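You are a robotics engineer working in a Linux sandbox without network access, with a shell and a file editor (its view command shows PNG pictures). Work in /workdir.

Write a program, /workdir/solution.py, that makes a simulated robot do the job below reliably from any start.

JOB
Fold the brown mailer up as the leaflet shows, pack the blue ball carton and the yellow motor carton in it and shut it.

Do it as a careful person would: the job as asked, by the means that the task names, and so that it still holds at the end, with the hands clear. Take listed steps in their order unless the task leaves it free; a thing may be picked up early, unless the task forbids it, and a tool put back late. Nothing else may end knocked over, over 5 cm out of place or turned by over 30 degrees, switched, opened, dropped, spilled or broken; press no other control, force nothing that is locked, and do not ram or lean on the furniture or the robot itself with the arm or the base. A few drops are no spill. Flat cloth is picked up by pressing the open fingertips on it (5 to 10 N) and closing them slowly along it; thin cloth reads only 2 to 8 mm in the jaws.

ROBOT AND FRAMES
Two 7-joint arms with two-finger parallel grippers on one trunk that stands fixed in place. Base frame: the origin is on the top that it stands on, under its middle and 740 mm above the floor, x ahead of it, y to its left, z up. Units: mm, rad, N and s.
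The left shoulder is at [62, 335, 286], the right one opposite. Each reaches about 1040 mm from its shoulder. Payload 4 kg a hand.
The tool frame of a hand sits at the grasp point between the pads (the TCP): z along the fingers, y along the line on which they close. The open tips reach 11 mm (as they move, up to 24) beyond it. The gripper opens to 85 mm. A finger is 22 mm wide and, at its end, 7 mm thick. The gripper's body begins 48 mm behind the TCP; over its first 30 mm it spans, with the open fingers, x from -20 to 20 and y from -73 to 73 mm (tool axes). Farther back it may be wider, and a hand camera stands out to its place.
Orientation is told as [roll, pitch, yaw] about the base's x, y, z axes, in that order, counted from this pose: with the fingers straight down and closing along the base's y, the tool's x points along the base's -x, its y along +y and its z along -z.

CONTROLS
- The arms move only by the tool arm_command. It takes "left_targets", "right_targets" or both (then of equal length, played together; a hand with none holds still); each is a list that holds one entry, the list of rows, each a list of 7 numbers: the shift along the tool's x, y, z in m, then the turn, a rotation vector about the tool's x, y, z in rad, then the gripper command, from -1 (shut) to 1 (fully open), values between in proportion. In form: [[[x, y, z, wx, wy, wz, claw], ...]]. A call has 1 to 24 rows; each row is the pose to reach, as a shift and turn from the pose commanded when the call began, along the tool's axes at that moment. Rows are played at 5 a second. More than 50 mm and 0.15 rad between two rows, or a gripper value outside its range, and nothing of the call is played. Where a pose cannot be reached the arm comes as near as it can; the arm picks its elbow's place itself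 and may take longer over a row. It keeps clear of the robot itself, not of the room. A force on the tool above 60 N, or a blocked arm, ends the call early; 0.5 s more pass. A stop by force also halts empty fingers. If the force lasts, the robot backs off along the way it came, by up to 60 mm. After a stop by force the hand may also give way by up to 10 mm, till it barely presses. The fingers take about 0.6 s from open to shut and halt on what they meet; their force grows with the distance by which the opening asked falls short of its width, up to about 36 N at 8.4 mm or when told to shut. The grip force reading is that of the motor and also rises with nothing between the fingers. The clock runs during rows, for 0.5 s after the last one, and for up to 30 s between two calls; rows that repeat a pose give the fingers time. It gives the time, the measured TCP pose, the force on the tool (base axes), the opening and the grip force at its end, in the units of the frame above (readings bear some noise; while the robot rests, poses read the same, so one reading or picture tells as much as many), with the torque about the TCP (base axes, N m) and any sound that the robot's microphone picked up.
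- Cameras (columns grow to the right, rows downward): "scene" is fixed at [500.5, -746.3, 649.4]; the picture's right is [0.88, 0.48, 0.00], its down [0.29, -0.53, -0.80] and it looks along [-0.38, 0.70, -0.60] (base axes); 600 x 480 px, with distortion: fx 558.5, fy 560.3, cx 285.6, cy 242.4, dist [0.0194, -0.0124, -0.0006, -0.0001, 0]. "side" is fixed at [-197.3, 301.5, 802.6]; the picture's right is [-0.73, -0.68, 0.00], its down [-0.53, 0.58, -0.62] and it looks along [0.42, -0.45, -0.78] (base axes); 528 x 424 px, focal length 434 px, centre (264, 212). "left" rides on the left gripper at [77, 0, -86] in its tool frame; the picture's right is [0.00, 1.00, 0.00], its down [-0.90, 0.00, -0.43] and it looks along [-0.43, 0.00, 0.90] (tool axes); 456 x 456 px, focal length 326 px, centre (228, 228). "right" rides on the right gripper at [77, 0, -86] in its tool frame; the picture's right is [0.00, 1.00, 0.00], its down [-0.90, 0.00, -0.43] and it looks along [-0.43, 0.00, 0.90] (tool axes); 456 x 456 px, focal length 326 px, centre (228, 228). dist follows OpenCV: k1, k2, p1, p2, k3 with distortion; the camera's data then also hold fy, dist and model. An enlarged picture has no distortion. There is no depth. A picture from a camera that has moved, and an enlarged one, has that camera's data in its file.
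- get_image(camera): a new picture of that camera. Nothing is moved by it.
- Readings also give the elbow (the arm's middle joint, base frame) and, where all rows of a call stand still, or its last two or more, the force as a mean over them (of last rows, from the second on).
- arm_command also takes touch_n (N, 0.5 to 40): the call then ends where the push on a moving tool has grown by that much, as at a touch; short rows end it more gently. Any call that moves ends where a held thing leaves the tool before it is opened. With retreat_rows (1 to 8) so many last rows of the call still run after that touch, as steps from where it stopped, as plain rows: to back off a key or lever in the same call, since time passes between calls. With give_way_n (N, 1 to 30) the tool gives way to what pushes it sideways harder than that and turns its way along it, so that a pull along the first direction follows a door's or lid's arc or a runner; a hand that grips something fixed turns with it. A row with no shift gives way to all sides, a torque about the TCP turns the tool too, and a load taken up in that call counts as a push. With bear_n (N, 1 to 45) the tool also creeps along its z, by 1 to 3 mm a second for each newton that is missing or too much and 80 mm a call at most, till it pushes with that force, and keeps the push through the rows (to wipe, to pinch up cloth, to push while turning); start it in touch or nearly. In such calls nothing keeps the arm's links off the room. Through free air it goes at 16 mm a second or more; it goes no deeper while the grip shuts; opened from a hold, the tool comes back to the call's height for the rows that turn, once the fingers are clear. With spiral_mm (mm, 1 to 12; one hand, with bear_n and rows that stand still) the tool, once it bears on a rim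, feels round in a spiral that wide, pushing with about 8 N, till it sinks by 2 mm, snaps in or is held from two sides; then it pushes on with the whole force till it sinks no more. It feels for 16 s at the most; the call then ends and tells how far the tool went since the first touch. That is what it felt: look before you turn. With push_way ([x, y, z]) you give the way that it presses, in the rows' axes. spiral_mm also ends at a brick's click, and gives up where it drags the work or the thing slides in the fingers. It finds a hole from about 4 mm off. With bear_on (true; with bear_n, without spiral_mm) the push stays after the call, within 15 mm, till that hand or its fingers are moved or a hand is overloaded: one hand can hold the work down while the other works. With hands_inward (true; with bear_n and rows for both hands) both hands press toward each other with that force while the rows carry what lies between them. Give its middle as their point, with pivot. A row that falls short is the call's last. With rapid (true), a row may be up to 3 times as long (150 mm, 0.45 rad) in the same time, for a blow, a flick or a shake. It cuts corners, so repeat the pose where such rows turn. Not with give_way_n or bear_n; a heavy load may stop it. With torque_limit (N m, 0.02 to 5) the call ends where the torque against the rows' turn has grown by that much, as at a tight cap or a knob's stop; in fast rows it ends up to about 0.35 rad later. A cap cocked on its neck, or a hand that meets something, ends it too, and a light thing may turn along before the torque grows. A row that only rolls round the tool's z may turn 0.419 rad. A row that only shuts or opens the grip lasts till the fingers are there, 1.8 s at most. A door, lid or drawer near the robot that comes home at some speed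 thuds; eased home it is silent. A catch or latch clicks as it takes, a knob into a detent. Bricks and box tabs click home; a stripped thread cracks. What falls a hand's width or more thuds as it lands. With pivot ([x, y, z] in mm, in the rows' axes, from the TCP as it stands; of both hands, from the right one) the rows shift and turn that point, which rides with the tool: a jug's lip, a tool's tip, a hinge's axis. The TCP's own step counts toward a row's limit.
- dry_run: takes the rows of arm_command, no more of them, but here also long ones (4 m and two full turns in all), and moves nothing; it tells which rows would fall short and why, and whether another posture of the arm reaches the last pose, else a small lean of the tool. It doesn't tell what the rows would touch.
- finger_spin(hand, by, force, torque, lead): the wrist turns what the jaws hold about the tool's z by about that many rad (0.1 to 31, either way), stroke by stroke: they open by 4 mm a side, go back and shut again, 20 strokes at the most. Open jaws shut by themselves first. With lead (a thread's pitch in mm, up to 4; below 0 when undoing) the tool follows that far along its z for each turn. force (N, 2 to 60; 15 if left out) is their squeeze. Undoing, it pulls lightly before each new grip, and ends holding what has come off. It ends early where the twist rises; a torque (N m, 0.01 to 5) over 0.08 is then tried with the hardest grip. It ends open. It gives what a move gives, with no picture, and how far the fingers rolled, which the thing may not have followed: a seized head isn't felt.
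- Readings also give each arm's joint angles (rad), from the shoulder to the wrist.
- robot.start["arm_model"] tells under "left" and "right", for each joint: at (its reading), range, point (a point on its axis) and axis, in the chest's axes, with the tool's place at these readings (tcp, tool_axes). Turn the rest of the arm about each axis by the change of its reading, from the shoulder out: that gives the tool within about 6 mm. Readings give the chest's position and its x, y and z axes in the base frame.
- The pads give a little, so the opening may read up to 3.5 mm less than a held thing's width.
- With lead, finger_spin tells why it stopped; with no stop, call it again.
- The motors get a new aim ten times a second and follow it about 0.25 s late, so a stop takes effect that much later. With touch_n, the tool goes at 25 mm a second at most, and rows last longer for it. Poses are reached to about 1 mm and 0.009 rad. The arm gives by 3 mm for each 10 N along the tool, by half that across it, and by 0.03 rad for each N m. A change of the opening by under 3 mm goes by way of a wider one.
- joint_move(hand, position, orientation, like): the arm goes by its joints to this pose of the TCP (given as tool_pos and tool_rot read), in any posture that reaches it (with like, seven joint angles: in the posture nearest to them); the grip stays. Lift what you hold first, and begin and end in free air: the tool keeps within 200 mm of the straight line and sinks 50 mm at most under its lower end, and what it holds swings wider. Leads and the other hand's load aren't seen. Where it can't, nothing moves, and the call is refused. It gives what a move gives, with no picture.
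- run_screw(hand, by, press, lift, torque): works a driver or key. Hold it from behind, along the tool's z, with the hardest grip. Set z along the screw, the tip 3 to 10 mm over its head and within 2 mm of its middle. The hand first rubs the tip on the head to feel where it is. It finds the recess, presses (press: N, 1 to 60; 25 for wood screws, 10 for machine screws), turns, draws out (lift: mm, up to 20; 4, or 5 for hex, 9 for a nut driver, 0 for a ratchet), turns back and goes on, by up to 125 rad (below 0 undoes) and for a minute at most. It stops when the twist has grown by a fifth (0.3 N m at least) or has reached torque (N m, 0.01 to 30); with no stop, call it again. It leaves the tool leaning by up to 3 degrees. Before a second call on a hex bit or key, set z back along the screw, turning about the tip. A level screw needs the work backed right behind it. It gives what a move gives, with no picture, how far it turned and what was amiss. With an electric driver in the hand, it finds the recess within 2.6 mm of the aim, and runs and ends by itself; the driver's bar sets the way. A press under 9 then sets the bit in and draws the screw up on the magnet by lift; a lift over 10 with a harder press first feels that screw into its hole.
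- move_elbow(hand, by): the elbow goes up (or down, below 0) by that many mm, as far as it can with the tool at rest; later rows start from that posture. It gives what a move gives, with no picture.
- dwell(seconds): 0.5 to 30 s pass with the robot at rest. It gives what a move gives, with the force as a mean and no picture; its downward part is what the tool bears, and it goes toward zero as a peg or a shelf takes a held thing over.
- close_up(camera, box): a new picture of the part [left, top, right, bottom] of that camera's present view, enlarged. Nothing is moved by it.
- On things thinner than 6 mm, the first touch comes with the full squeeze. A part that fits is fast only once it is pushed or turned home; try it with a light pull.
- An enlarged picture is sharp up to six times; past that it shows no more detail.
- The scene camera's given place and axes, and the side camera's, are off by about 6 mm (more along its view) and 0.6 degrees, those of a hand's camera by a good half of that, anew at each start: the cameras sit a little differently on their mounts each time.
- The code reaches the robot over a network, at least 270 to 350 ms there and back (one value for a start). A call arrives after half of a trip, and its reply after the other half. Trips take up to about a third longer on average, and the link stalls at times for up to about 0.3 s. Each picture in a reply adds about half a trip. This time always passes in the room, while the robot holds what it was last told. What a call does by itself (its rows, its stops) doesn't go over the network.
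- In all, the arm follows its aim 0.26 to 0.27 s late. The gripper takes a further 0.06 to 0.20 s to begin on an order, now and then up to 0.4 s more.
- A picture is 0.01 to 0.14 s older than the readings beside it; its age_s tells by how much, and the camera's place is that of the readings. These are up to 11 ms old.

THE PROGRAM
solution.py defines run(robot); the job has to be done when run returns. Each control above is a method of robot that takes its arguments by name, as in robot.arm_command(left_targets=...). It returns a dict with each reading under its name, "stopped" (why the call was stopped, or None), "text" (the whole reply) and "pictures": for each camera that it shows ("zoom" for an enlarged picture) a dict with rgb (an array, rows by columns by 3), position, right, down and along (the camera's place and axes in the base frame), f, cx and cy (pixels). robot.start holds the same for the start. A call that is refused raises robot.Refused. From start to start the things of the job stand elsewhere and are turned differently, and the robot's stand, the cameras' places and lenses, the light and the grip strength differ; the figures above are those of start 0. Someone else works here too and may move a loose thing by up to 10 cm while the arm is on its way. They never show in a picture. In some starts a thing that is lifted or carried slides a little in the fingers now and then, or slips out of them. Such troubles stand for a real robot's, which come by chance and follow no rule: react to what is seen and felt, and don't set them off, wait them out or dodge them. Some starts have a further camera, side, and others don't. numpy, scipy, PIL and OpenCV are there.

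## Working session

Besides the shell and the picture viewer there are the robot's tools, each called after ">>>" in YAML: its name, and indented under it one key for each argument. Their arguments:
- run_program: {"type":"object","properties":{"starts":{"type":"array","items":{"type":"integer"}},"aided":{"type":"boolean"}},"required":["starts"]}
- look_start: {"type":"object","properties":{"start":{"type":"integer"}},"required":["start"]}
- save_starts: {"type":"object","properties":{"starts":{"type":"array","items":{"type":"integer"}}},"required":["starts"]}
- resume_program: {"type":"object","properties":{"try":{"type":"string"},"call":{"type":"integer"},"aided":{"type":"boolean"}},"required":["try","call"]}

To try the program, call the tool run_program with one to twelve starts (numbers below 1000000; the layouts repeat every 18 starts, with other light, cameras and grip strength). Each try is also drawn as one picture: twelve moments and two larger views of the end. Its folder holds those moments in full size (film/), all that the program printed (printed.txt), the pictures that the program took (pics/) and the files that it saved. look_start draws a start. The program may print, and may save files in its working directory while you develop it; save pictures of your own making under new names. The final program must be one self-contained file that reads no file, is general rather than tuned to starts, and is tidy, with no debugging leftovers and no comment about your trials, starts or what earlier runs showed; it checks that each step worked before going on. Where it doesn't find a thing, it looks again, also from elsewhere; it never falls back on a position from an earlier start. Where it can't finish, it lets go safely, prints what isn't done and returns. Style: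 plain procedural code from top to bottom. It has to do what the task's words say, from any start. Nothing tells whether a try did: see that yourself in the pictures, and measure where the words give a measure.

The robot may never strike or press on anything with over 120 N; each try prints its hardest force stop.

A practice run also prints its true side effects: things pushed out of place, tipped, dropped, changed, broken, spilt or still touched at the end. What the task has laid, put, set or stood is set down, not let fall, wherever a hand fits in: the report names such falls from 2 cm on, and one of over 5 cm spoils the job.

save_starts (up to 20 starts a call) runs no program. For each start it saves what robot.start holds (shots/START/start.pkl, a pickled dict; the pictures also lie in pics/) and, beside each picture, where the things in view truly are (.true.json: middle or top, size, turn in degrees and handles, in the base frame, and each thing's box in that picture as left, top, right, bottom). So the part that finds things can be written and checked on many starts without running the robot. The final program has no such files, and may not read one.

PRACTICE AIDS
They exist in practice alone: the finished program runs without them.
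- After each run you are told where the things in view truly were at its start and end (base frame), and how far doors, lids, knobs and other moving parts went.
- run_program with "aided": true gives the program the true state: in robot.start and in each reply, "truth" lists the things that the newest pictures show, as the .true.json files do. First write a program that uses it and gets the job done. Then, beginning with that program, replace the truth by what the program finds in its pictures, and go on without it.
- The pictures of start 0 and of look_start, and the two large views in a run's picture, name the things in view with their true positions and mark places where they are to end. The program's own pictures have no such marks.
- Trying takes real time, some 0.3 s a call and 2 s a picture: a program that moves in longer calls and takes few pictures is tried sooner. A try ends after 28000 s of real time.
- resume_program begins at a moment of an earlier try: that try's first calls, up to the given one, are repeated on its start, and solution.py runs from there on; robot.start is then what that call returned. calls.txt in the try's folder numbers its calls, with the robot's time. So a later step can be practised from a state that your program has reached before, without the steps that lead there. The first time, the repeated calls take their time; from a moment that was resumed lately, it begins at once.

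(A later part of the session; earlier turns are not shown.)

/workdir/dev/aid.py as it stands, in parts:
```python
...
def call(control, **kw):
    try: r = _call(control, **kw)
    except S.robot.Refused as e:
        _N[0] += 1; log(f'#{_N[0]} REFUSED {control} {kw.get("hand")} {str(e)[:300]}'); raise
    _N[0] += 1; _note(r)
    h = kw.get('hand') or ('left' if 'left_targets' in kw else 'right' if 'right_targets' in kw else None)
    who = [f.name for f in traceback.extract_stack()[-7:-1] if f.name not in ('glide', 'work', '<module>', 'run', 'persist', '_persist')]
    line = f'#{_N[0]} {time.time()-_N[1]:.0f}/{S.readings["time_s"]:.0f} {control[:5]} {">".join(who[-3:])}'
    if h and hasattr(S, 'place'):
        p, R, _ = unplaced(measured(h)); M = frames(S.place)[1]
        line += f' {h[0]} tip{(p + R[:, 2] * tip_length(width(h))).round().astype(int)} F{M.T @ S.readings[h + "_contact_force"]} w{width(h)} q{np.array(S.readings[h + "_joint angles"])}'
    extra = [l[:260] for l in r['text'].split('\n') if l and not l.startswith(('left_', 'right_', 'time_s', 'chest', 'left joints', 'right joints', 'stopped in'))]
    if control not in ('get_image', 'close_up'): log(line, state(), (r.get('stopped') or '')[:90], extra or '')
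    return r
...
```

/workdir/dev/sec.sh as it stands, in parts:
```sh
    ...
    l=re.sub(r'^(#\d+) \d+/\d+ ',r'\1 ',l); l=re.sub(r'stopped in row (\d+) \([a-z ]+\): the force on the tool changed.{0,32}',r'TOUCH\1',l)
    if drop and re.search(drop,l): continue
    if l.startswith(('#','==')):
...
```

```bash
cd /workdir && cat src/d1_views.py src/d2_fit.py
```

```text
# ---------------------------------------------------------------- cameras

EYE = vec(77, 0, -86)                   # a hand's camera in the tool frame
EYE_AXES = np.column_stack([V, vec(-0.902, 0, -0.431), vec(-0.431, 0, 0.902)])
MOUNT_LEEWAY = vec(5, 5, 5, 0.5, 0.5, 0.5, 2, 2)
FIXTURES = np.array([(-from_pole(z * Z), 0, z, 26) for z in range(110, 800, 30)] + [(-145, 0, 840, 65), (0, 0, 35, 55)]
                    + [(x, 0, 100, 42) for x in (-80, -40, 0, 45)]
                    + [(60, 330 * s, z, 58) for s in (1, -1) for z in range(20, 340, 40)], float)


def arm_balls(hand):
    """Middles and radii of balls that cover an arm, and of those that cover its fingers."""
    p, R, _ = measured(hand)
    chain = np.column_stack([arm_now(hand), LINK_RADII + 4])
    chain = np.vstack([2 * chain[0] - chain[1], chain])
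    fingers = [[*(p + R @ vec(0, s * (width(hand) / 2 + out), back)), radius] for s in (1, -1)
               for back, out, radius in ((10, 4, 14), (-8, 7, 16), (-26, 12, 20), (-48, 8, 26))]
    return np.vstack([np.linspace(chain[i], chain[i + 1], 4)[:3] for i in range(8)] + [chain[8:10]]), np.array(fingers)


def view_of(name, picture):
    """A picture with its camera's data and the balls that hide things from it.

    Its tint holds the logarithms of red over green and of green over blue, which shade leaves unchanged."""
    balls = [FIXTURES]
    for hand in HANDS:
        arm, fingers = arm_balls(hand)
        balls += [arm[:16] if hand == name else arm, fingers]
    light = np.log(cv2.GaussianBlur(picture['rgb'].astype(np.float32), (0, 0), 0.7) + 4)
    return SimpleNamespace(
        name=name, rgb=picture['rgb'], tint=light[..., :2] - light[..., 1:] - S.casts[name],
        eye=np.array(picture['position'], float),
        R=np.column_stack([picture['right'], picture['down'], picture['along']]),
        focal=vec(picture['f'], picture.get('fy', picture['f'])), centre=vec(picture['cx'], picture['cy']),
        dist=np.array(picture.get('dist', np.zeros(5)), float), balls=np.vstack(balls))


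def balance(views):
    """Takes one camera's colour cast out of its pictures, so that their coolest greys have no tint."""
    tints = np.vstack([cv2.blur(view.tint, (7, 7))[view.rgb.min(-1) > 45][::9] for view in views])
    cast = np.median(tints[np.argsort(tints.sum(-1))[len(tints) // 10:len(tints) // 3]], 0)
    S.casts[views[0].name] += cast
    for view in views:
        view.tint -= cast


def take_view(name):
    return view_of(name, call('get_image', camera=name)['pictures'][name])


def pixels(view, points, mount=None):
    """Where points appear in a picture. A mount holds the errors of a camera's seat and of its arm's readings."""
    shift, turn, offset = np.split(S.mounts[view.name] if mount is None else mount, (3, 6))
    ahead = (points + vec(*offset, 0) - view.eye) @ (view.R @ rot(turn, length(turn))) + shift
    xy = ahead[..., :2] / np.maximum(ahead[..., 2:], 1)
    r2, (k1, k2, p1, p2, k3) = np.minimum(dot(xy, xy), 1.5)[..., None], view.dist
    xy = xy * (1 + r2 * (k1 + r2 * (k2 + r2 * k3)) + 2 * (xy @ vec(p2, p1))[..., None]) + r2 * vec(p2, p1)
    return xy * view.focal + view.centre - 0.5


def framed(view, at):
    return ((at > 1) & (at < vec(*view.rgb.shape[1::-1]) - 2)).all(-1)


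def hidden(eye, points, balls):
    """Which points lie behind one of the balls."""
    to_balls = balls[:, :3] - eye
    nearest = unit(points - eye) @ to_balls.T
    along = np.clip(nearest, 0, length(points - eye)[..., None])
    return (dot(to_balls, to_balls) - 2 * along * nearest + along ** 2 < balls[:, 3] ** 2).any(-1)


def seen(view, points):
    return framed(view, pixels(view, points)) & ~hidden(view.eye, points, view.balls)


def read(image, at):
    """An image's values at these pixels."""
    column, row = np.moveaxis(np.clip(at.round(), 0, vec(*image.shape[1::-1]) - 1).astype(int), -1, 0)
    return image[row, column]


def coloured(tint, kind):
    """Which tints are those of the mailer, of a carton or of the tray."""
    red, green = tint[..., 0], tint[..., 1]
    if kind == 'mailer':
        return (red > 0.08) & (red < 0.38) & (green > 0.15) & (green < 0.55) & (red + green > 0.3)
    if kind == 'blue':
        return (red < 0.15) & (green < -0.14) & (red + green < -0.16)
    if kind == 'yellow':
        return (red > 0) & (green > np.minimum(np.maximum(0.65, 2 * red), 0.1 + 3.3 * red)) & (green > 0.25)
    return (red > 0.5) & (green < 0.4)


def strength(tint, kind):
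    """A measure that falls steadily from the colour of a thing to the colours round it."""
    red, green = tint[..., 0], tint[..., 1]
    if kind == 'mailer':
        return np.clip(red + green, -0.1, 0.65)
    return np.clip(-red - green, -0.6, 0.9) if kind == 'blue' else np.clip(green - red / 2, -0.2, 0.9)


def share_seen(hand, pose, points):
    """The share of these points that a hand's camera would see from a pose."""
    eye = pose[0] + pose[1] @ EYE
    x, y, z = ((points - eye) @ pose[1] @ EYE_AXES).T
    in_picture = (np.abs(x) < 0.66 * z) & (y > -0.66 * z) & (y < 0.3 * z)
    return np.mean(in_picture & ~hidden(eye, points, np.vstack([FIXTURES, *arm_balls(OTHER[hand])])))


def gap_to_other(hand, balls):
    """The least gap between an arm along each of several paths and the other arm, as it stands and as it will rise."""
    other = OTHER[hand]
    risen = ease_of(other, [[above(measured(other))]], swivels=(0,))[2][0, 0]
    return arms_gap(balls, np.array([arm_now(other), risen]))


def go_and_see(points, earlier=()):
    """Takes a free hand to where it sees these points from a new side. Returns its picture in a list."""
    options, target = [], points.mean(0) * vec(1, 1, 0)
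    for hand in (hand for hand in HANDS if hand != S.holder):
        poses = []
        for distance, turn, top in product((60, 160, 260), range(0, 360, 20), (1, -1)):
            way = heading(turn)
            R = lean(np.degrees(np.arctan2(distance, 400)) - 14 * top, way, top * way)
            poses.append((target + way * distance + Z * 400 - R @ EYE, R, S.aim[hand][2]))
        margin, swivel, balls = ease_of(hand, [[pose] for pose in poses])
        for i in np.flatnonzero((margin > 15) & (gap_to_other(hand, balls) > 55)):
            p, R, _ = poses[i]
            novelty = min([length(p + R @ EYE - view.eye) for view in earlier] + [250]) / 250
            way = length(p - S.aim[hand][0]) / 2000 + (3 - np.trace(R.T @ S.aim[hand][1])) / 30
            options.append((share_seen(hand, poses[i], points) * novelty - way, hand, poses[i], swivel[i]))
    for _, hand, pose, swivel in sorted(options, key=lambda option: -option[0])[:3]:
        try:
            rise(hand)
            swing_to(hand, pose, swivel)
            return [take_view(hand)]
        except Failed:
            continue
    return []


def pan(hand):
    """Pictures all round from one spot near the flat blank, taken as the upright hand rolls."""
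    middle = spots(weight_centre()[None], S.place)[0]
    points = middle + grid(range(-400, 401, 40), range(-400, 401, 40), [380])
    points = points[(length((points - shoulder(hand))[:, :2]) > 300) & (length(points[:, :2]) > 180)]
    paths = [[(p, lean(0, U, heading(bearing(p - shoulder(hand)) + turn)), 85.0) for turn in range(-150, 151, 60)]
             for p in points]
    margin, swivel, balls = ease_of(hand, paths, swivels=(0, -20))
    margin = np.minimum(margin, gap_to_other(hand, balls) - 30)
    best = np.argmax(np.minimum(margin, 15) - length((points - middle)[:, :2]) / 100)
    path = min(paths[best], paths[best][::-1], key=lambda path: -np.trace(path[0][1].T @ S.aim[hand][1]))
    rise(hand)
    swing_to(hand, path[0], swivel[best])
    views = []
    for pose in path:
        glide(hand, [pose, pose, pose], turn=0.14)
        views.append(take_view(hand))
    balance(views)
    return views


# ---------------------------------------------------------------- matching shapes to pictures

def make_solid(outline, height):
    """The bounding planes of an upright prism, and points along its edges with the edges' directions."""
    corners = np.array([(u, v, 0.0) for u, v in outline])
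    sides = np.roll(corners, -1, 0) - corners
    normals = unit(np.cross(sides, Z))
    normals *= np.sign(dot(normals, corners - corners.mean(0)))[:, None]
    points, ways = [], []
    for corner, side in zip(corners, sides):
        count = int(round(length(side) / 10))
        for k, z in product(range(count), (0, height)):
            points.append(corner + side * (k + 0.5) / count + z * Z)
            ways.append(unit(side))
    return SimpleNamespace(normals=np.vstack([normals, Z, -Z]), offsets=np.r_[dot(normals, corners), height, 0],
                           points=np.array(points), ways=np.array(ways))


def block_solid(long, wide, high):
    return {'whole': make_solid(rectangle(-long / 2, long / 2, -wide / 2, wide / 2), high)}


SHAPES = {'mailer': {name: make_solid(panel[3], CARD) for name, panel in PANELS.items()},
          **{name: block_solid(*size) for name, size in CARTONS.items()}}


def posed(kind, place, folds):
    """A thing's solids, each with its turn and shift in the base frame."""
    origin, M = frames(place)
    parts = panel_frames(folds) if kind == 'mailer' else {'whole': (np.eye(3), CARD * Z)}
    return [(SHAPES[kind][name], M @ R, origin + M @ t) for name, (R, t) in parts.items()]


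def edge_points(solids):
    return np.vstack([solid.points @ R.T + t for solid, R, t in solids])


def covered(eye, points, solids, depth=np.inf):
    """Which rays from the eye through the points meet a solid, within depth times the point's distance."""
    met = np.zeros(len(points), bool)
    for solid, R, t in solids:
        normals = solid.normals @ R.T
        rate = normals @ (points - eye).T + 1e-9
        crossing = (solid.offsets + normals @ (t - eye))[:, None] / rate
        met |= np.where(rate < 0, crossing, 0).max(0) < np.where(rate > 0, crossing, depth).min(0).clip(None, depth)
    return met


def silhouette(eye, solids):
    """The numbers of the edge points that lie on a thing's outline as seen from the eye, and their outward ways."""
    points = edge_points(solids)
    across = unit(np.cross(points - eye, np.vstack([solid.ways @ R.T for solid, R, _ in solids])))
    numbers, outward = np.tile(np.arange(len(points)), 2), np.vstack([across, -across])
    for offset in (0.2, 3.5, 7, -4):
        keep = covered(eye, points[numbers] + offset * outward, solids) == (offset < 0)
        numbers, outward = numbers[keep], outward[keep]
    return numbers, outward


def outline_in(view, kind, solids):
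    """The same for the part of the outline that a picture shows, with the points themselves."""
    numbers, outward = silhouette(view.eye, solids)
    points = edge_points(solids)[numbers]
    keep = seen(view, points + 4 * outward) & seen(view, points - 4 * outward)
    if kind != 'mailer':
        keep &= ~covered(view.eye, points + 2 * outward + Z, posed('mailer', S.place, S.folds), 0.99)
    return numbers[keep], outward[keep], points[keep]


def agreement(views, kind, place, folds):
    """How many points of a thing's outline the pictures bear out, and how many they show in all."""
    solids, good, count = posed(kind, place, folds), 0, 0
    for view in views:
        _, outward, points = outline_in(view, kind, solids)
        gap = np.maximum(3.5, 2.5 * length(points - view.eye) / view.focal[0])[:, None] * outward
        inside, outside = (coloured(read(view.tint, pixels(view, points + s * gap)), kind) for s in (-1, 1))
        good, count = good + np.sum(inside & ~outside), count + len(points)
    return good, count


def rank(views, kind, places, folds, slack):
    """These places for a thing, sorted by how well its outline, give or take slack, suits the pictures."""
    score, middle = np.zeros(len(places)), places.mean(0)
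    origin, M = frames(middle)
    solids = posed(kind, np.zeros(3), folds)
    for view in views:
        numbers, outward = silhouette(M.T @ (view.eye - origin) if any(folds.values()) else 2000 * Z, solids)
        pick = np.linspace(0, len(numbers) - 1, 60).astype(int)
        points, outward = edge_points(solids)[numbers[pick]], outward[pick]
        mask = np.pad(coloured(view.tint, kind)[1:-1, 1:-1], 1).astype(np.int8)
        for part in np.array_split(np.arange(len(places)), 1 + len(places) // 4000):
            inside, outside = (pixels(view, spots(points + s * slack * outward, places[part])) for s in (-1, 1))
            score[part] += ((read(mask, inside) - read(mask, outside)) * framed(view, outside)).sum(-1)
    return places[np.argsort(-score)]


def find_edges(view, kind, solids, reach):
    """Looks across each point of the outline, reach mm either way, for the step in colour.

    Returns the points' numbers, the pixels of the steps and the vectors that turn a miss in pixels into mm."""
    numbers, outward, points = outline_in(view, kind, solids)
    if not len(numbers):
        return numbers, np.zeros((0, 2)), np.zeros((0, 2))
    at = pixels(view, points)
    across = pixels(view, points + outward) - at
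    along = unit(pixels(view, points + np.cross(outward, unit(points - view.eye))) - at)
    across -= along * dot(across, along)[:, None]
    span = np.maximum(reach * length(across), 2.5)
    offsets = np.arange(-int(span.max()) - 4, int(span.max()) + 4.1, 0.5)
    line = (at[:, None] + offsets[:, None] * unit(across)[:, None]).astype(np.float32)
    tint = cv2.remap(view.tint, line, None, cv2.INTER_LINEAR, borderMode=cv2.BORDER_REPLICATE)
    level = strength(tint, kind)
    step = cv2.filter2D(level, -1, np.float32([[1, 2, 2, 2, 1, 0, -1, -2, -2, -2, -1]]) / 8)
    valid = coloured(np.roll(tint, 5, 1), kind) & ~coloured(np.roll(tint, -5, 1), kind)
    merit = np.where(valid & (np.abs(offsets) <= span[:, None]), step * (1 - 0.3 * np.abs(offsets) / span[:, None]), 0)
    best = merit.argmax(1)
    weights = np.maximum(step, 1e-6) ** 3 * (np.abs(offsets - offsets[best][:, None]) <= 2)
    found = at + (weights @ offsets / weights.sum(1))[:, None] * unit(across)
    keep = merit.max(1) > 0.08
    return numbers[keep], found[keep], (across / dot(across, across)[:, None])[keep]


def fit(views, kind, place, folds, leeway, reaches, cameras=()):
    """Adjusts a thing's place, the folds named in leeway and the mounts of these cameras to the pictures."""
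    def unpack(x):
        mounts = dict(zip(cameras, x[3 + len(leeway):].reshape(-1, len(MOUNT_LEEWAY))))
        return x[:3], {**folds, **dict(zip(leeway, x[3:]))}, {**S.mounts, **mounts}

    def misses(x):
        at, angles, mounts = unpack(x)
        points = edge_points(posed(kind, at, angles))
        return np.concatenate([dot(pixels(view, points[numbers], mounts[view.name]) - found, scale)
                               for view, (numbers, found, scale) in zip(views, edges)])

    x = np.concatenate([place, [folds.get(name, 0.0) for name in leeway]] + [S.mounts[name] for name in cameras])
    prior = np.r_[x[:3 + len(leeway)], np.zeros(len(MOUNT_LEEWAY) * len(cameras))]
    stiffness = np.concatenate([[20, 20, 8], list(leeway.values())] + [MOUNT_LEEWAY] * len(cameras)) ** -2.0
    for reach in reaches:
        solids = posed(kind, *unpack(x)[:2])
        edges = [find_edges(view, kind, solids, reach) for view in views]
        trust = np.concatenate([np.full(len(edge[0]), 0.5 if view.name in HANDS else 0.05)
                                for view, edge in zip(views, edges)])
        miss, change = misses(x), np.zeros(len(x))
        slopes = np.column_stack([misses(x + 0.05 * unit_step) - miss for unit_step in np.eye(len(x))]) / 0.05
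        for scale in np.geomspace(reach, max(1.0, reach / 5), 8):
            weights = trust / (1 + ((miss + slopes @ change) / scale) ** 2) ** 2
            normal = slopes.T @ (weights[:, None] * slopes) + np.diag(stiffness)
            change = -np.linalg.solve(normal, slopes.T @ (weights * miss) + stiffness * (x - prior))
        x = x + change
        place, folds, S.mounts = unpack(x)
    good, count = agreement(views, kind, place, folds)
    doubt = np.sqrt(np.diag(np.linalg.inv(normal)))
    return SimpleNamespace(place=place, folds=folds, good=good, count=count, share=good / (count + 5),
                           doubt=length(doubt[:3] * vec(1, 1, 2)), fold_doubt=dict(zip(leeway, doubt[3:])))


def best_fit(views, kind, ranked, folds, leeway, reaches):
    """Fits a thing from the first few distinct places of a ranking and keeps the best result."""
    results = []
    while len(ranked) and len(results) < 4:
        results.append(fit(views, kind, ranked[0], folds, leeway, reaches))
        ranked = ranked[apart(ranked, ranked[0]) > 45]
    return max(results, key=lambda result: 1.5 * result.good - 0.5 * result.count, default=None)


def cells_of(views, kind, spacing, height):
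    """The points of a level grid at which most pictures show the colour of a thing."""
    cells = grid(range(-600, 901, spacing), range(-900, 901, spacing), [height])
    votes = np.zeros(len(cells))
    for view in views:
        at = pixels(view, cells)
        votes += framed(view, at) * coloured(read(view.tint, at), kind)
    return cells[votes >= max(1, votes.max() / 2)]


def search(views, kind):
    """Looks for the flat blank or a carton anywhere on the bench."""
    spacing, height, turns, slack = (24, 3, range(-180, 180, 8), 18) if kind == 'mailer' else (8, 14, range(0, 180, 15), 7)
    cells = cells_of(views, kind, spacing, height)
    if not len(cells):
        return None
    places = np.vstack([cells * vec(1, 1, 0) + turn * Z for turn in turns])
    return best_fit(views, kind, rank(views, kind, places, {}, slack), {}, {}, (1.5 * slack, slack, 6, 4))
```

```bash
cd /workdir && sh dev/sec.sh 041_start49 528 600 200 | head -90
```

```text
#529 joint travel>swing_to l tip[206 -349 319] w49.9 front=90 back=87 +fe=90 +be=90 +o=90 +t=94 +i=85 +w=96 -fe=90 -be=89 -o=90 -t=90 -i=89 -w=94 @189,-121,126
#530 joint approach>swing_to r tip[-30 -54 276] w0.0
 look053 ['sc', 'si', 'ri'] 171/180 doubt 0.8 0.1s [-0.7 0.9 -0.2] {'+t': '85/94', '+i': '95/85'}
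#534 take_hold>approach r tip[-29 -54 78] w34.3
#535 slide>take_hold r tip[-29 -56 27] w34.3
#536 slide>take_hold r tip[-29 -56 27] w3.0 @190,-120,126
#537 slide>lead r tip[15 -170 27] w3.0 @281,-57,171
#538 move_ slide>lead r tip[15 -169 27] w3.0 @281,-58,171 ['right hand out of reach, approached as far as the arm can: row 1']
#539 slide>lead r tip[14 -170 27] w3.0
 look054 ['sc', 'si', 'ri'] 53/56 doubt 1.5 0.1s [0.3 1.7 -0.7] {'+t': '85/94', '+i': '95/85'}
 detour left [0.3 -0. -0. 1.8 0. 1.4 0. ] [1.1 -0.2 0. 1.6 -0.2 1.6 0.6] [1.7 0.2 -0. 1.5 0.3 1.4 1.4] [143. 58. 447.]
#543 joint go_and_see>swing_to l tip[158 -84 428] w49.9
#544 joint go_and_see>swing_to l tip[150 40 324] w49.9
 look055 ['sc', 'si', 'ri', 'le'] 123/133 doubt 0.6 0.1s [0.2 1.7 -0.8] {'+t': '85/94', '+i': '95/85'}
#546 let_go>set_grip r tip[-28 -53 27] w30.0
#547 shut_lid>let_go r tip[-28 -52 79] w30.0
#548 let_go>rise r tip[-27 -50 277] w30.0
#549 joint approach>swing_to r tip[-4 111 283] w30.0
 look056 ['sc', 'si', 'le', 'ri'] 243/248 doubt 0.7 0.1s [0. 1.9 -0.5] {'+t': '85/94', '+i': '95/85'}
#554 enter>approach r tip[-4 112 27] w0.1
#555 shut_lid r tip[-4 75 27] w0.1
#556 shut_lid r tip[-5 67 26] w0.1 @281,-57,171
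#557 joint approach>swing_to l tip[0 72 278] w49.9
#558 enter>approach l tip[2 71 234] w63.8
#559 bend_flap>pinch_lid l tip[1 71 181] w63.8
#560 bend_flap>pinch_lid l tip[0 62 176] w3.4 flap=2
#561 shut_lid>bend_flap l tip[0 53 172] F[1.5 -0.9 2.1] w3.4 flap=56 stopped in row 13 (left hand): the arm was blocked (upper arm on something outside); the c ['the left upper arm leant on something,
!! back_off Blocked('the left hand did not get through (stopped in row 13 (left hand): the arm was blocked (upper arm on something outside); the commanded pose is now the measured one)')
#562 back_off>set_grip l tip[0 53 173] F[-0.5 -0.3 2. ] w20.4 lid=4 flap=39 @281,-57,170 ['the left upper arm leant on something, up to 18 N', 'hardest press of base, trunk or arm so far: 95 N', 'stop
#563 back_off>back_off l tip[0 13 202] w19.9 back=88 lid=7 flap=30 -be=90 ['hardest press of base, trunk or arm so far: 95 N', 'stops so far: 1']
#564 back_off>rise l tip[0 12 285] w19.9 flap=26 ['hardest press of base, trunk or arm so far: 95 N', 'stops so far: 1']
#565 back_off>back_off r tip[-22 98 63] w0.1 ['hardest press of base, trunk or arm so far: 95 N', 'stops so far: 1']
#566 back_off>rise r tip[-22 100 279] w0.1 ['hardest press of base, trunk or arm so far: 95 N', 'stops so far: 1']
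#567 joint travel>swing_to l tip[-111 -198 316] w19.9 ['hardest press of base, trunk or arm so far: 95 N', 'stops so far: 1']
#568 joint travel>swing_to r tip[-100 182 316] w0.1 ['hardest press of base, trunk or arm so far: 95 N', 'stops so far: 1']
 look057 ['sc', 'si', 'le', 'ri'] 212/219 doubt 0.6 1.6s [0.1 1.4 0.7] {'flap': '2/26', '+t': '85/94', '+i': '95/85'}
 MISS [0.1 1.4 0.7]
 choose 1 0.0s [281.1 -55.6 170.7] side 0 margin -10 score -171 {'bend': 'left', 'tuck': 'left', 'hold_back': 'right'} {'bend': -1, 'tuck': -1, 'hold_back': -30} {'bend': 0.0, 'tuck': 0.0, 'hold_back'
 choose 5188 1.4s [221.1 -85.6 290.7] side 0 margin 41 score 20 {'bend': 'left', 'tuck': 'left', 'hold_back': 'right'} {'bend': 1, 'tuck': 1, 'hold_back': 30} {'bend': 20.0, 'tuck': 0.0, 'hold_back': 
#573 joint approach>swing_to l tip[-30 -54 276] w19.9 ['hardest press of base, trunk or arm so far: 95 N', 'stops so far: 1']
 look058 ['sc', 'si', 'le', 'ri'] 191/212 doubt 0.6 0.1s [-0.5 1.5 0.4] {'flap': '2/26', '+t': '85/94', '+i': '95/85'}
#578 take_hold>approach l tip[-32 -53 76] w34.1 ['hardest press of base, trunk or arm so far: 95 N', 'stops so far: 1']
#579 slide>take_hold l tip[-28 -53 28] w34.1 ['hardest press of base, trunk or arm so far: 95 N', 'stops so far: 1']
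#580 slide>take_hold l tip[-29 -53 27] w2.7 ['hardest press of base, trunk or arm so far: 95 N', 'stops so far: 1']
#581 slide>lead l tip[42 -24 27] F[0.4 0.6 -2.3] w2.7 @252,-85,-145 ['hardest press of base, trunk or arm so far: 95 N', 'stops so far: 1']
#582 slide>lead l tip[79 5 28] F[-0. 0.2 -2.8] w2.7 @250,-83,-100 tilt1 ['hardest press of base, trunk or arm so far: 95 N', 'stops so far: 1']
#583 slide>lead l tip[116 42 28] F[0.2 0.6 -2.2] w2.7 @219,-84,-70 ['hardest press of base, trunk or arm so far: 95 N', 'stops so far: 1']
#584 move_ slide>lead l tip[116 42 28] F[-0.4 -0.1 -3. ] w2.7 ['left hand out of reach, approached as far as the arm can: row 1', 'hardest press of base, trunk or arm so far: 95 N', 'stops so far: 1']
 look059 ['sc', 'si', 'ri'] 142/152 doubt 0.8 0.1s [-1.3 0.6 0.5] {'flap': '2/26', '+t': '85/94', '+i': '95/85'}
#588 let_go>set_grip l tip[-26 -53 28] w30.1 ['hardest press of base, trunk or arm so far: 95 N', 'stops so far: 1']
#589 shut_lid>let_go l tip[-29 -52 77] w30.1 ['hardest press of base, trunk or arm so far: 95 N', 'stops so far: 1']
#590 let_go>rise l tip[-25 -52 279] w30.1 ['hardest press of base, trunk or arm so far: 95 N', 'stops so far: 1']
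#591 joint travel>swing_to l tip[-211 188 316] w30.1 ['hardest press of base, trunk or arm so far: 95 N', 'stops so far: 1']
#592 joint approach>swing_to r tip[4 111 283] w0.1 ['hardest press of base, trunk or arm so far: 95 N', 'stops so far: 1']
 look060 ['sc', 'si', 'le', 'ri'] 214/232 doubt 0.8 0.1s [-0.3 0.9 0.4] {'flap': '3/26', '+t': '85/94', '+i': '95/85'}
#597 enter>approach r tip[6 106 24] w0.1 ['hardest press of base, trunk or arm so far: 95 N', 'stops so far: 1']
#598 shut_lid r tip[5 70 28] w0.1 ['hardest press of base, trunk or arm so far: 95 N', 'stops so far: 1']
#599 shut_lid r tip[4 64 28] w0.1 @218,-85,-70 ['hardest press of base, trunk or arm so far: 95 N', 'stops so far: 1']
#600 joint approach>swing_to l tip[0 72 276] w30.1 ['hardest press of base, trunk or arm so far: 95 N', 'stops so far: 1']
```

```bash
cd /workdir && sed -i "s/'right joints', 'stopped in'))\]/'right joints', 'stopped in', 'hardest press', 'stops so far'))]/" dev/aid.py && sed -i "s/    if drop and re.search/    l=re.sub(r\",? ?'(hardest press|stops so far)[^']*'\",'',l).replace(' []','')\n    if drop and re.search/" dev/sec.sh && grep -n "choose\|room" runs/041_start49/log.txt | sed -n '1,2p;$p' | cut -c1-300; awk '/^#528 /,/^#562 /' runs/041_start49/log.txt | grep "choose\|^#56[012]\|^#557" | cut -c1-420; sh dev/sec.sh 041_start49 601 720 170 "choose|detour|back_off>|rise|swing_to" | head -70
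```

```text
19:  room [(-45, 364), (45, 640), (135, 435), (-135, 625)] 2 [(12.0, array([-797.])), (270.0, array([-114.,  337.,  223.,  219.])), (25, array([ 500.,  250., -310.,  -70.]))] (array([-0.7,  1.7,  0.4]), {})
24:  choose 1 0.1s [ 166.3 -167.3   42.4] side 0 margin -1 score -67 {'hold': 'right', 'work': 'left'} {'work': (30, 30), 'hold': (-25, -1)} {'work': 0.0, 'hold': -20.0}
621:  choose 1 0.0s [219.8 -82.6 -69.7] side 0 margin 39 score 35 {'bend': 'left', 'tuck': 'left', 'hold_back': 'right'} {'bend': 1, 'tuck': 1, 'hold_back': 30} {'bend': 20.0, 'tuck': 0.0, 'hold_back': 20.0}
#601 enter>approach l tip[0 72 233] w63.8 front=90 back=88 flap=26 +fe=90 +be=90 +o=90 +t=94 +i=85 +w=96 -fe=90 -be=90 -o=90 -t=90 -i=89 -w=94 @218,-85,-70
#602 bend_flap>pinch_lid l tip[1 71 183] w63.8 lid=8 flap=30
#603 bend_flap>pinch_lid l tip[1 61 176] w0.1 flap=27
!! back_off Failed('the card is not between the fingers')
 look061 ['sc', 'si', 'le', 'ri'] 224/231 doubt 0.7 1.6s [-1.4 0.6 0.4] {'+t': '85/94', '+i': '95/85'}
 look062 ['sc', 'si', 'le', 'ri', 'ri'] 317/323 doubt 0.5 2.0s [-1.2 1.1 -0.1] {'+t': '85/94', '+i': '95/85'}
 look063 ['sc', 'si', 'le', 'ri', 'ri', 'ri'] 408/415 doubt 0.4 2.5s [-0.8 1.3 -0.1] {'+t': '85/94', '+i': '95/85'}
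 look064 ['sc', 'si', 'le', 'ri'] 241/252 doubt 0.7 0.1s [-0.3 0.7 0.6] {'+t': '85/94', '+i': '95/85'}
#624 enter>approach r tip[2 113 29] w0.1
#625 shut_lid r tip[3 74 28] w0.1
#626 shut_lid r tip[3 65 28] w0.1
#628 enter>approach l tip[0 83 212] w29.8
#629 shut_lid l tip[0 53 205] w29.7 lid=6 flap=28
#630 shut_lid l tip[1 17 192] w39.9 back=91 lid=16 flap=36 tilt1
#631 shut_lid l tip[0 -10 168] F[-0.1 0. 2.6] w45.2 lid=32 flap=39 @217,-85,-70
#632 shut_lid l tip[-1 -27 142] F[-0.1 -1. 3.2] w45.2 lid=48 @218,-85,-70
#633 shut_lid l tip[-1 -29 127] F[0.2 -1.1 2. ] w45.2 lid=59 flap=34 @220,-84,-70
#634 shut_lid l tip[-1 -21 118] w45.2 lid=66 flap=28
#635 shut_lid l tip[0 -12 110] w45.2 lid=70 flap=27
#636 shut_lid l tip[1 -16 97] w44.8 lid=77
#637 shut_lid l tip[0 -19 85] w44.8 lid=85
#638 shut_lid l tip[0 -24 79] w44.8 lid=86
#639 shut_lid l tip[0 -37 78] w70.8 lid=80 flap=26
#640 shut_lid l tip[-1 -41 69] w73.1 lid=82 flap=29
#641 shut_lid l tip[-1 -42 60] F[0.4 0.9 4.1] w73.7 lid=87 flap=26
#642 shut_lid l tip[0 -42 59] F[-4.2 1.4 12.7] w74.2
#643 dwell shut_lid>wait
#644 shut_lid l tip[0 -44 64] w71.8 lid=85 flap=27 stopped in row 3 (left hand): the held thing left the tool; the commanded pose is now the
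#645 shut_lid l tip[-1 -44 114] w71.8 lid=63
#647 shut_lid r tip[2 111 27] w0.1 lid=54
#648 shut_lid>let_go r tip[2 112 78] w0.1
 look065 ['sc', 'si', 'le', 'ri'] 188/239 doubt 0.7 0.5s [-0.7 1.4 0.5] {'flap': '89/27', '+t': '85/94', '+i': '95/85'}
 look066 ['sc', 'si', 'le', 'ri', 'le'] 247/324 doubt 0.5 0.5s [-1.3 1.4 0.4] {'flap': '89/27', '+t': '85/94', '+i': '95/85'}
 look067 ['sc', 'si', 'le', 'ri', 'le', 'le'] 321/400 doubt 0.4 0.6s [-0.8 1.5 0.4] {'flap': '88/27', '+t': '85/94', '+i': '95/85'}
!! back_off Failed('a fold has sprung back')
 look068 ['sc', 'si', 'le', 'ri'] 224/234 doubt 0.7 1.5s [-1.3 0.7 0.4] {'+t': '85/94', '+i': '95/85'}
 look069 ['sc', 'si', 'le', 'ri', 'le'] 291/303 doubt 0.5 2.0s [-1.3 0.9 0.2] {'+t': '85/94', '+i': '95/85'}
 look070 ['sc', 'si', 'le', 'ri', 'le', 'ri'] 371/384 doubt 0.4 2.3s [-1.3 1.1 0.3] {'+t': '85/94', '+i': '95/85'}
 look071 ['sc', 'si', 'le', 'ri'] 249/252 doubt 0.8 0.1s [-1.5 1.2 0.2] {'+t': '85/94', '+i': '95/85'}
#673 enter>approach r tip[3 112 28] w0.1
#674 shut_lid r tip[4 75 29] w0.1
#675 shut_lid r tip[3 65 28] w0.1
#677 enter>approach l tip[-2 84 212] w30.6
#678 shut_lid l tip[0 53 204] w30.6
#679 shut_lid l tip[-1 17 191] w34.4
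#680 shut_lid l tip[-1 -10 168] w45.8
#681 shut_lid l tip[-1 -28 143] w45.8
#682 shut_lid l tip[1 -29 127] w45.8 lid=61
#683 shut_lid l tip[0 -22 116] w45.8 lid=68
#684 shut_lid l tip[1 -13 109] w45.8 lid=71
#685 shut_lid l tip[1 -17 95] w44.8 lid=79 @220,-83,-70
#686 shut_lid l tip[1 -19 85] w44.8 lid=85
#687 shut_lid l tip[1 -23 77] w45.6 lid=86
#688 shut_lid l tip[0 -37 77] w70.8 lid=80 flap=26 @220,-84,-70
#689 shut_lid l tip[0 -43 70] w72.3 lid=82 flap=28 @221,-83,-70
#690 shut_lid l tip[0 -43 60] w73.1 lid=87 flap=27 @220,-83,-70
#691 shut_lid l tip[0 -44 60] F[-1.9 1.7 9.5] w73.6 flap=24
#692 dwell shut_lid>wait @220,-84,-70
#693 shut_lid l tip[0 -44 64] w72.5 lid=85 flap=26 @220,-83,-70 stopped in row 3 (left hand): the held thing left the tool; the commanded pose is now the
#694 shut_lid l tip[0 -43 114] w72.5 lid=63
#696 shut_lid r tip[2 110 28] w0.1 lid=54
#697 shut_lid>let_go r tip[2 108 79] w0.1
 look072 ['sc', 'si', 'le', 'ri'] 185/237 doubt 0.7 0.4s [0.2 0.8 0.4] {'flap': '89/26', '+t': '85/94', '+i': '95/85'}
 look073 ['sc', 'si', 'le', 'ri', 'le'] 239/319 doubt 0.5 0.6s [-0.5 0.6 0.4] {'flap': '90/26', '+t': '85/94', '+i': '95/85'}
 look074 ['sc', 'si', 'le', 'ri', 'le', 'le'] 320/399 doubt 0.4 0.6s [0.1 0.7 0.4] {'flap': '88/26', '+t': '85/94', '+i': '95/85'}
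!! back_off Failed('a fold has sprung back')
 look075 ['sc', 'si', 'le', 'ri'] 225/237 doubt 0.7 1.6s [-0.2 0. 0.3] {'+t': '85/94', '+i': '95/85'}
 look076 ['sc', 'si', 'le', 'ri', 'le'] 292/304 doubt 0.5 1.9s [-0.3 0.1 0.2] {'+t': '85/94', '+i': '95/85'}
 look077 ['sc', 'si', 'le', 'ri', 'le', 'ri'] 371/386 doubt 0.4 2.1s [-0.2 0.4 0.3] {'+t': '85/94', '+i': '95/85'}
 look078 ['sc', 'si', 'le', 'ri'] 248/254 doubt 0.7 0.1s [-0.6 0.6 0.2] {'+t': '85/94', '+i': '95/85'}
```

View /workdir/runs/041_start49/film.png

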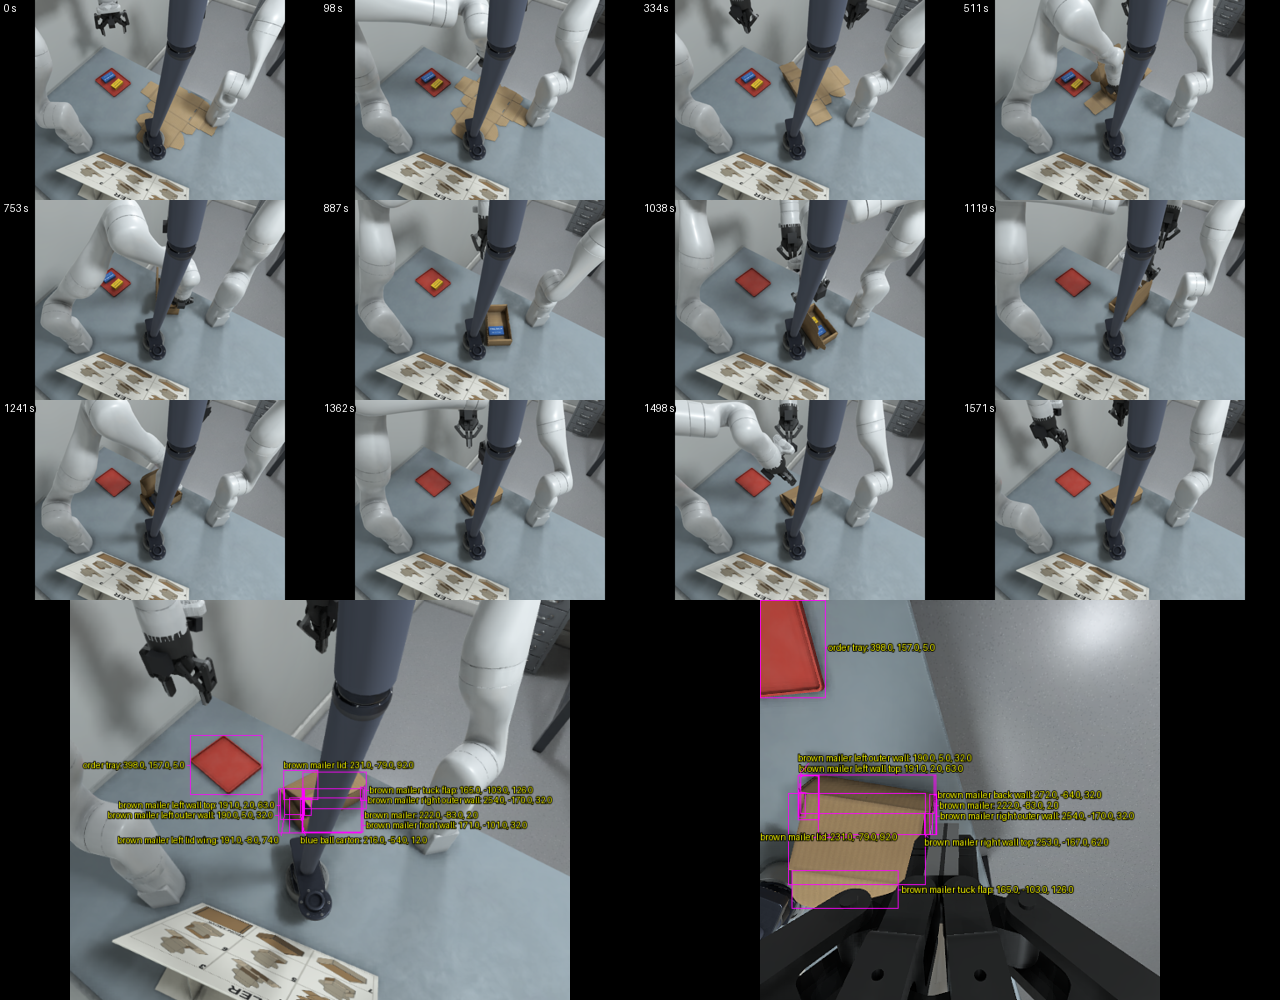

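```bash
cd /workdir && grep -E "^#(55[7-9]|56[0-2]) " runs/041_start49/log.txt | sed 's/front=.*@/@/' | cut -c1-330; grep -B4 -E "^#529 " runs/041_start49/log.txt | grep choose | cut -c1-330; grep -h "leant\|blocked" runs/04*/log.txt runs/039*/log.txt | sed 's/front=.*@/@/' | cut -c1-330 | head -20; sed -n 19p runs/041_start49/log.txt
```

```text
#557 2054/1181 joint enter>approach>swing_to l tip[  0  72 278] F[-0.   0.6  0. ] w49.9 q[ 1.1  0.5 -0.   1.3  0.   1.4 -1. ] @281,-57,171  
#558 2057/1183 arm_c pinch_lid>enter>approach l tip[  2  71 234] F[ 0.3  0.  -0.3] w63.8 q[ 1.1  0.5 -0.   1.4 -0.   1.3 -1. ] @281,-57,171  
#559 2061/1186 arm_c shut_lid>bend_flap>pinch_lid l tip[  1  71 181] F[-0.2  0.4  0.1] w63.8 q[ 1.1  0.5 -0.   1.5  0.   1.1 -1. ] @281,-57,171  
#560 2066/1190 arm_c shut_lid>bend_flap>pinch_lid l tip[  0  62 176] F[ 0.1 -0.2  0. ] w3.4 q[ 1.1  0.5 -0.   1.5  0.   1.1 -1. ] @281,-57,171  
#561 2075/1193 arm_c shut_lid>bend_flap l tip[  0  53 172] F[ 1.5 -0.9  2.1] w3.4 q[-0.2  1.  -1.3  2.3 -0.8 -0.1  0.4] @281,-57,171 stopped in row 13 (left hand): the arm was blocked (upper arm on something outside); the c ['the left upper arm leant on something, up to 116 N', 'hardest press of base, trunk or arm so far: 95 N',
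#562 2076/1194 arm_c back_off>back_off>set_grip l tip[  0  53 173] F[-0.5 -0.3  2. ] w20.4 q[-0.2  1.  -1.3  2.3 -0.8 -0.1  0.4] @281,-57,170  ['the left upper arm leant on something, up to 18 N', 'hardest press of base, trunk or arm so far: 95 N', 'stops so far: 1']
  choose 1 0.0s [ 187.6 -119.3  125.8] side 0 margin -14 score -221 {'bend': 'right', 'tuck': 'right', 'hold_back': 'left'} {'bend': 1, 'tuck': 1, 'hold_back': 30} {'bend': 0.0, 'tuck': 0.0, 'hold_back': 20.0}
  choose 4884 1.3s [277.6 -59.3 170.8] side 0 margin 35 score 22 {'bend': 'left', 'tuck': 'left', 'hold_back': 'right'} {'bend': -1, 'tuck': -1, 'hold_back': -30} {'bend': 0.0, 'tuck': 0.0, 'hold_back': 0.0}
#86 480/215 arm_c raise_back>bear_down>press l tip[145  -8   6] F[ 1.4 -0.6  2.4] w0.0 q[ 1.9  0.9  0.5  2.2 -0.1 -0.4  1. ] @324,-250,154 tilt3 stopped in row 4 (left hand): the arm was blocked (arm near the robot's body); the command ['stops so far: 1']
!! back_off Blocked("the left hand did not get through (stopped in row 4 (left hand): the arm was blocked (arm near the robot's body); the commanded pose is now the measured one)")
#561 2075/1193 arm_c shut_lid>bend_flap l tip[  0  53 172] F[ 1.5 -0.9  2.1] w3.4 q[-0.2  1.  -1.3  2.3 -0.8 -0.1  0.4] @281,-57,171 stopped in row 13 (left hand): the arm was blocked (upper arm on something outside); the c ['the left upper arm leant on something, up to 116 N', 'hardest press of base, trunk or arm so far: 95 N',
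!! back_off Blocked('the left hand did not get through (stopped in row 13 (left hand): the arm was blocked (upper arm on something outside); the commanded pose is now the measured one)')
#562 2076/1194 arm_c back_off>back_off>set_grip l tip[  0  53 173] F[-0.5 -0.3  2. ] w20.4 q[-0.2  1.  -1.3  2.3 -0.8 -0.1  0.4] @281,-57,170  ['the left upper arm leant on something, up to 18 N', 'hardest press of base, trunk or arm so far: 95 N', 'stops so far: 1']
#132 413/297 arm_c raise_back>bear_down>press r tip[-146   -6    6] F[-0.5 -0.5  1.2] w0.0 q[ 1.8  0.9  0.5  1.9  0.4 -0.3 -2.5] @299,369,37 tilt3 stopped in row 2 (right hand): the arm was blocked (hand on something outside); the comman ['stops so far: 1']
!! back_off Blocked('the right hand did not get through (stopped in row 2 (right hand): the arm was blocked (hand on something outside); the commanded pose is now the measured one)')
#286 958/653 joint pick_up>travel>swing_to l tip[-341 -216  360] F[-0.4  1.1 -0.4] w30.2 q[-0.4  0.3 -1.1  1.5 -0.2  1.4  0. ] @303,-352,-126 stopped (left hand): the arm was blocked; the commanded pose is now the measured one ['the left upper arm leant on something, up to 31 N', 'stops so far: 1', 'stopped (left hand): the arm 
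!! back_off Blocked('the left arm was stopped on its way (stopped (left hand): the arm was blocked; the commanded pose is now the measured one)')
#309 1003/691 joint pick_up>travel>swing_to l tip[-277 -256  360] F[ 0.4 -0.2  0.1] w30.2 q[-0.4  0.3 -1.1  1.5 -0.2  1.4 -0. ] @272,-321,-141 stopped (left hand): the arm was blocked (upper arm on something outside); the commanded p ['the left upper arm leant on something, up to 56 N', 'hardest press of base, trunk or arm so fa
!! back_off Blocked('the left arm was stopped on its way (stopped (left hand): the arm was blocked (upper arm on something outside); the commanded pose is now the measured one)')
#310 1006/695 joint park>travel>swing_to r tip[142 170 316] F[0.1 0.1 0.6] w30.0 q[-0.5 -0.   0.3  1.8  0.   1.4 -0. ] @272,-321,-141  ['the left upper arm leant on something, up to 14 N', 'hardest press of base, trunk or arm so far: 49 N', 'stops so far: 2']
#318 1020/705 joint take_hold>approach>swing_to r tip[-49 -54 279] F[ 0.2 -0.5 -0.7] w30.0 q[ 0.4  0.2 -0.1  1.8  0.1  1.6  0.2] @272,-321,-141  ['the left upper arm leant on something, up to 12 N', 'hardest press of base, trunk or arm so far: 49 N', 'stops so far: 2']
#323 1025/710 arm_c slide>take_hold>approach r tip[-46 -56  76] F[ 0.4  0.5 -0.1] w34.1 q[ 0.5  0.5 -0.   2.1  0.1  0.9  0.1] @272,-321,-141  ['the left upper arm leant on something, up to 16 N', 'hardest press of base, trunk or arm so far: 49 N', 'stops so far: 2']
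#324 1028/713 arm_c arrange_folded>slide>take_hold r tip[-47 -54  27] F[0.2 0.1 0. ] w34.1 q[ 0.5  0.6 -0.   2.1  0.1  0.8  0.1] @272,-321,-141  ['the left upper arm leant on something, up to 17 N', 'hardest press of base, trunk or arm so far: 49 N', 'stops so far: 2']
#325 1031/715 arm_c arrange_folded>slide>take_hold r tip[-47 -54  26] F[-0.   0.1  0.9] w3.0 q[ 0.5  0.6 -0.   2.1  0.1  0.8  0.1] @273,-321,-140  ['the left upper arm leant on something, up to 15 N', 'hardest press of base, trunk or arm so far: 49 N', 'stops so far: 2']
#326 1033/716 arm_c arrange>arrange_folded>slide r tip[ -27 -107   28] F[-0.3  0.1 -1.1] w2.9 q[ 0.7  0.6 -0.1  2.2  0.2  0.7  0. ] @242,-292,-126  ['the left upper arm leant on something, up to 17 N', 'hardest press of base, trunk or arm so far: 49 N', 'stops so far: 2']
#327 1035/718 arm_c arrange>arrange_folded>slide r tip[-47 -55  27] F[ 1.2 -0.3 -0.8] w2.9 q[ 0.7  0.6 -0.1  2.2  0.2  0.7  0. ] @242,-292,-126  ['the left upper arm leant on something, up to 15 N', 'hardest press of base, trunk or arm so far: 49 N', 'stops so far: 2']
#331 1042/721 arm_c pack>let_go>set_grip r tip[-48 -54  28] F[0.3 0.3 0.3] w30.2 q[ 0.7  0.6 -0.1  2.2  0.2  0.7  0. ] @242,-292,-126  ['the left upper arm leant on something, up to 13 N', 'hardest press of base, trunk or arm so far: 49 N', 'stops so far: 2']
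#332 1043/722 arm_c pack>let_go r tip[-48 -54  78] F[ 0.5 -0.7 -0.3] w30.2 q[ 0.6  0.5 -0.1  2.2  0.2  0.9  0.1] @242,-292,-126  ['the left upper arm leant on something, up to 16 N', 'hardest press of base, trunk or arm so far: 49 N', 'stops so far: 2']
  room [(-45, 364), (45, 640), (135, 435), (-135, 625)] 2 [(12.0, array([-797.])), (270.0, array([-114.,  337.,  223.,  219.])), (25, array([ 500.,  250., -310.,  -70.]))] (array([-0.7,  1.7,  0.4]), {})
```

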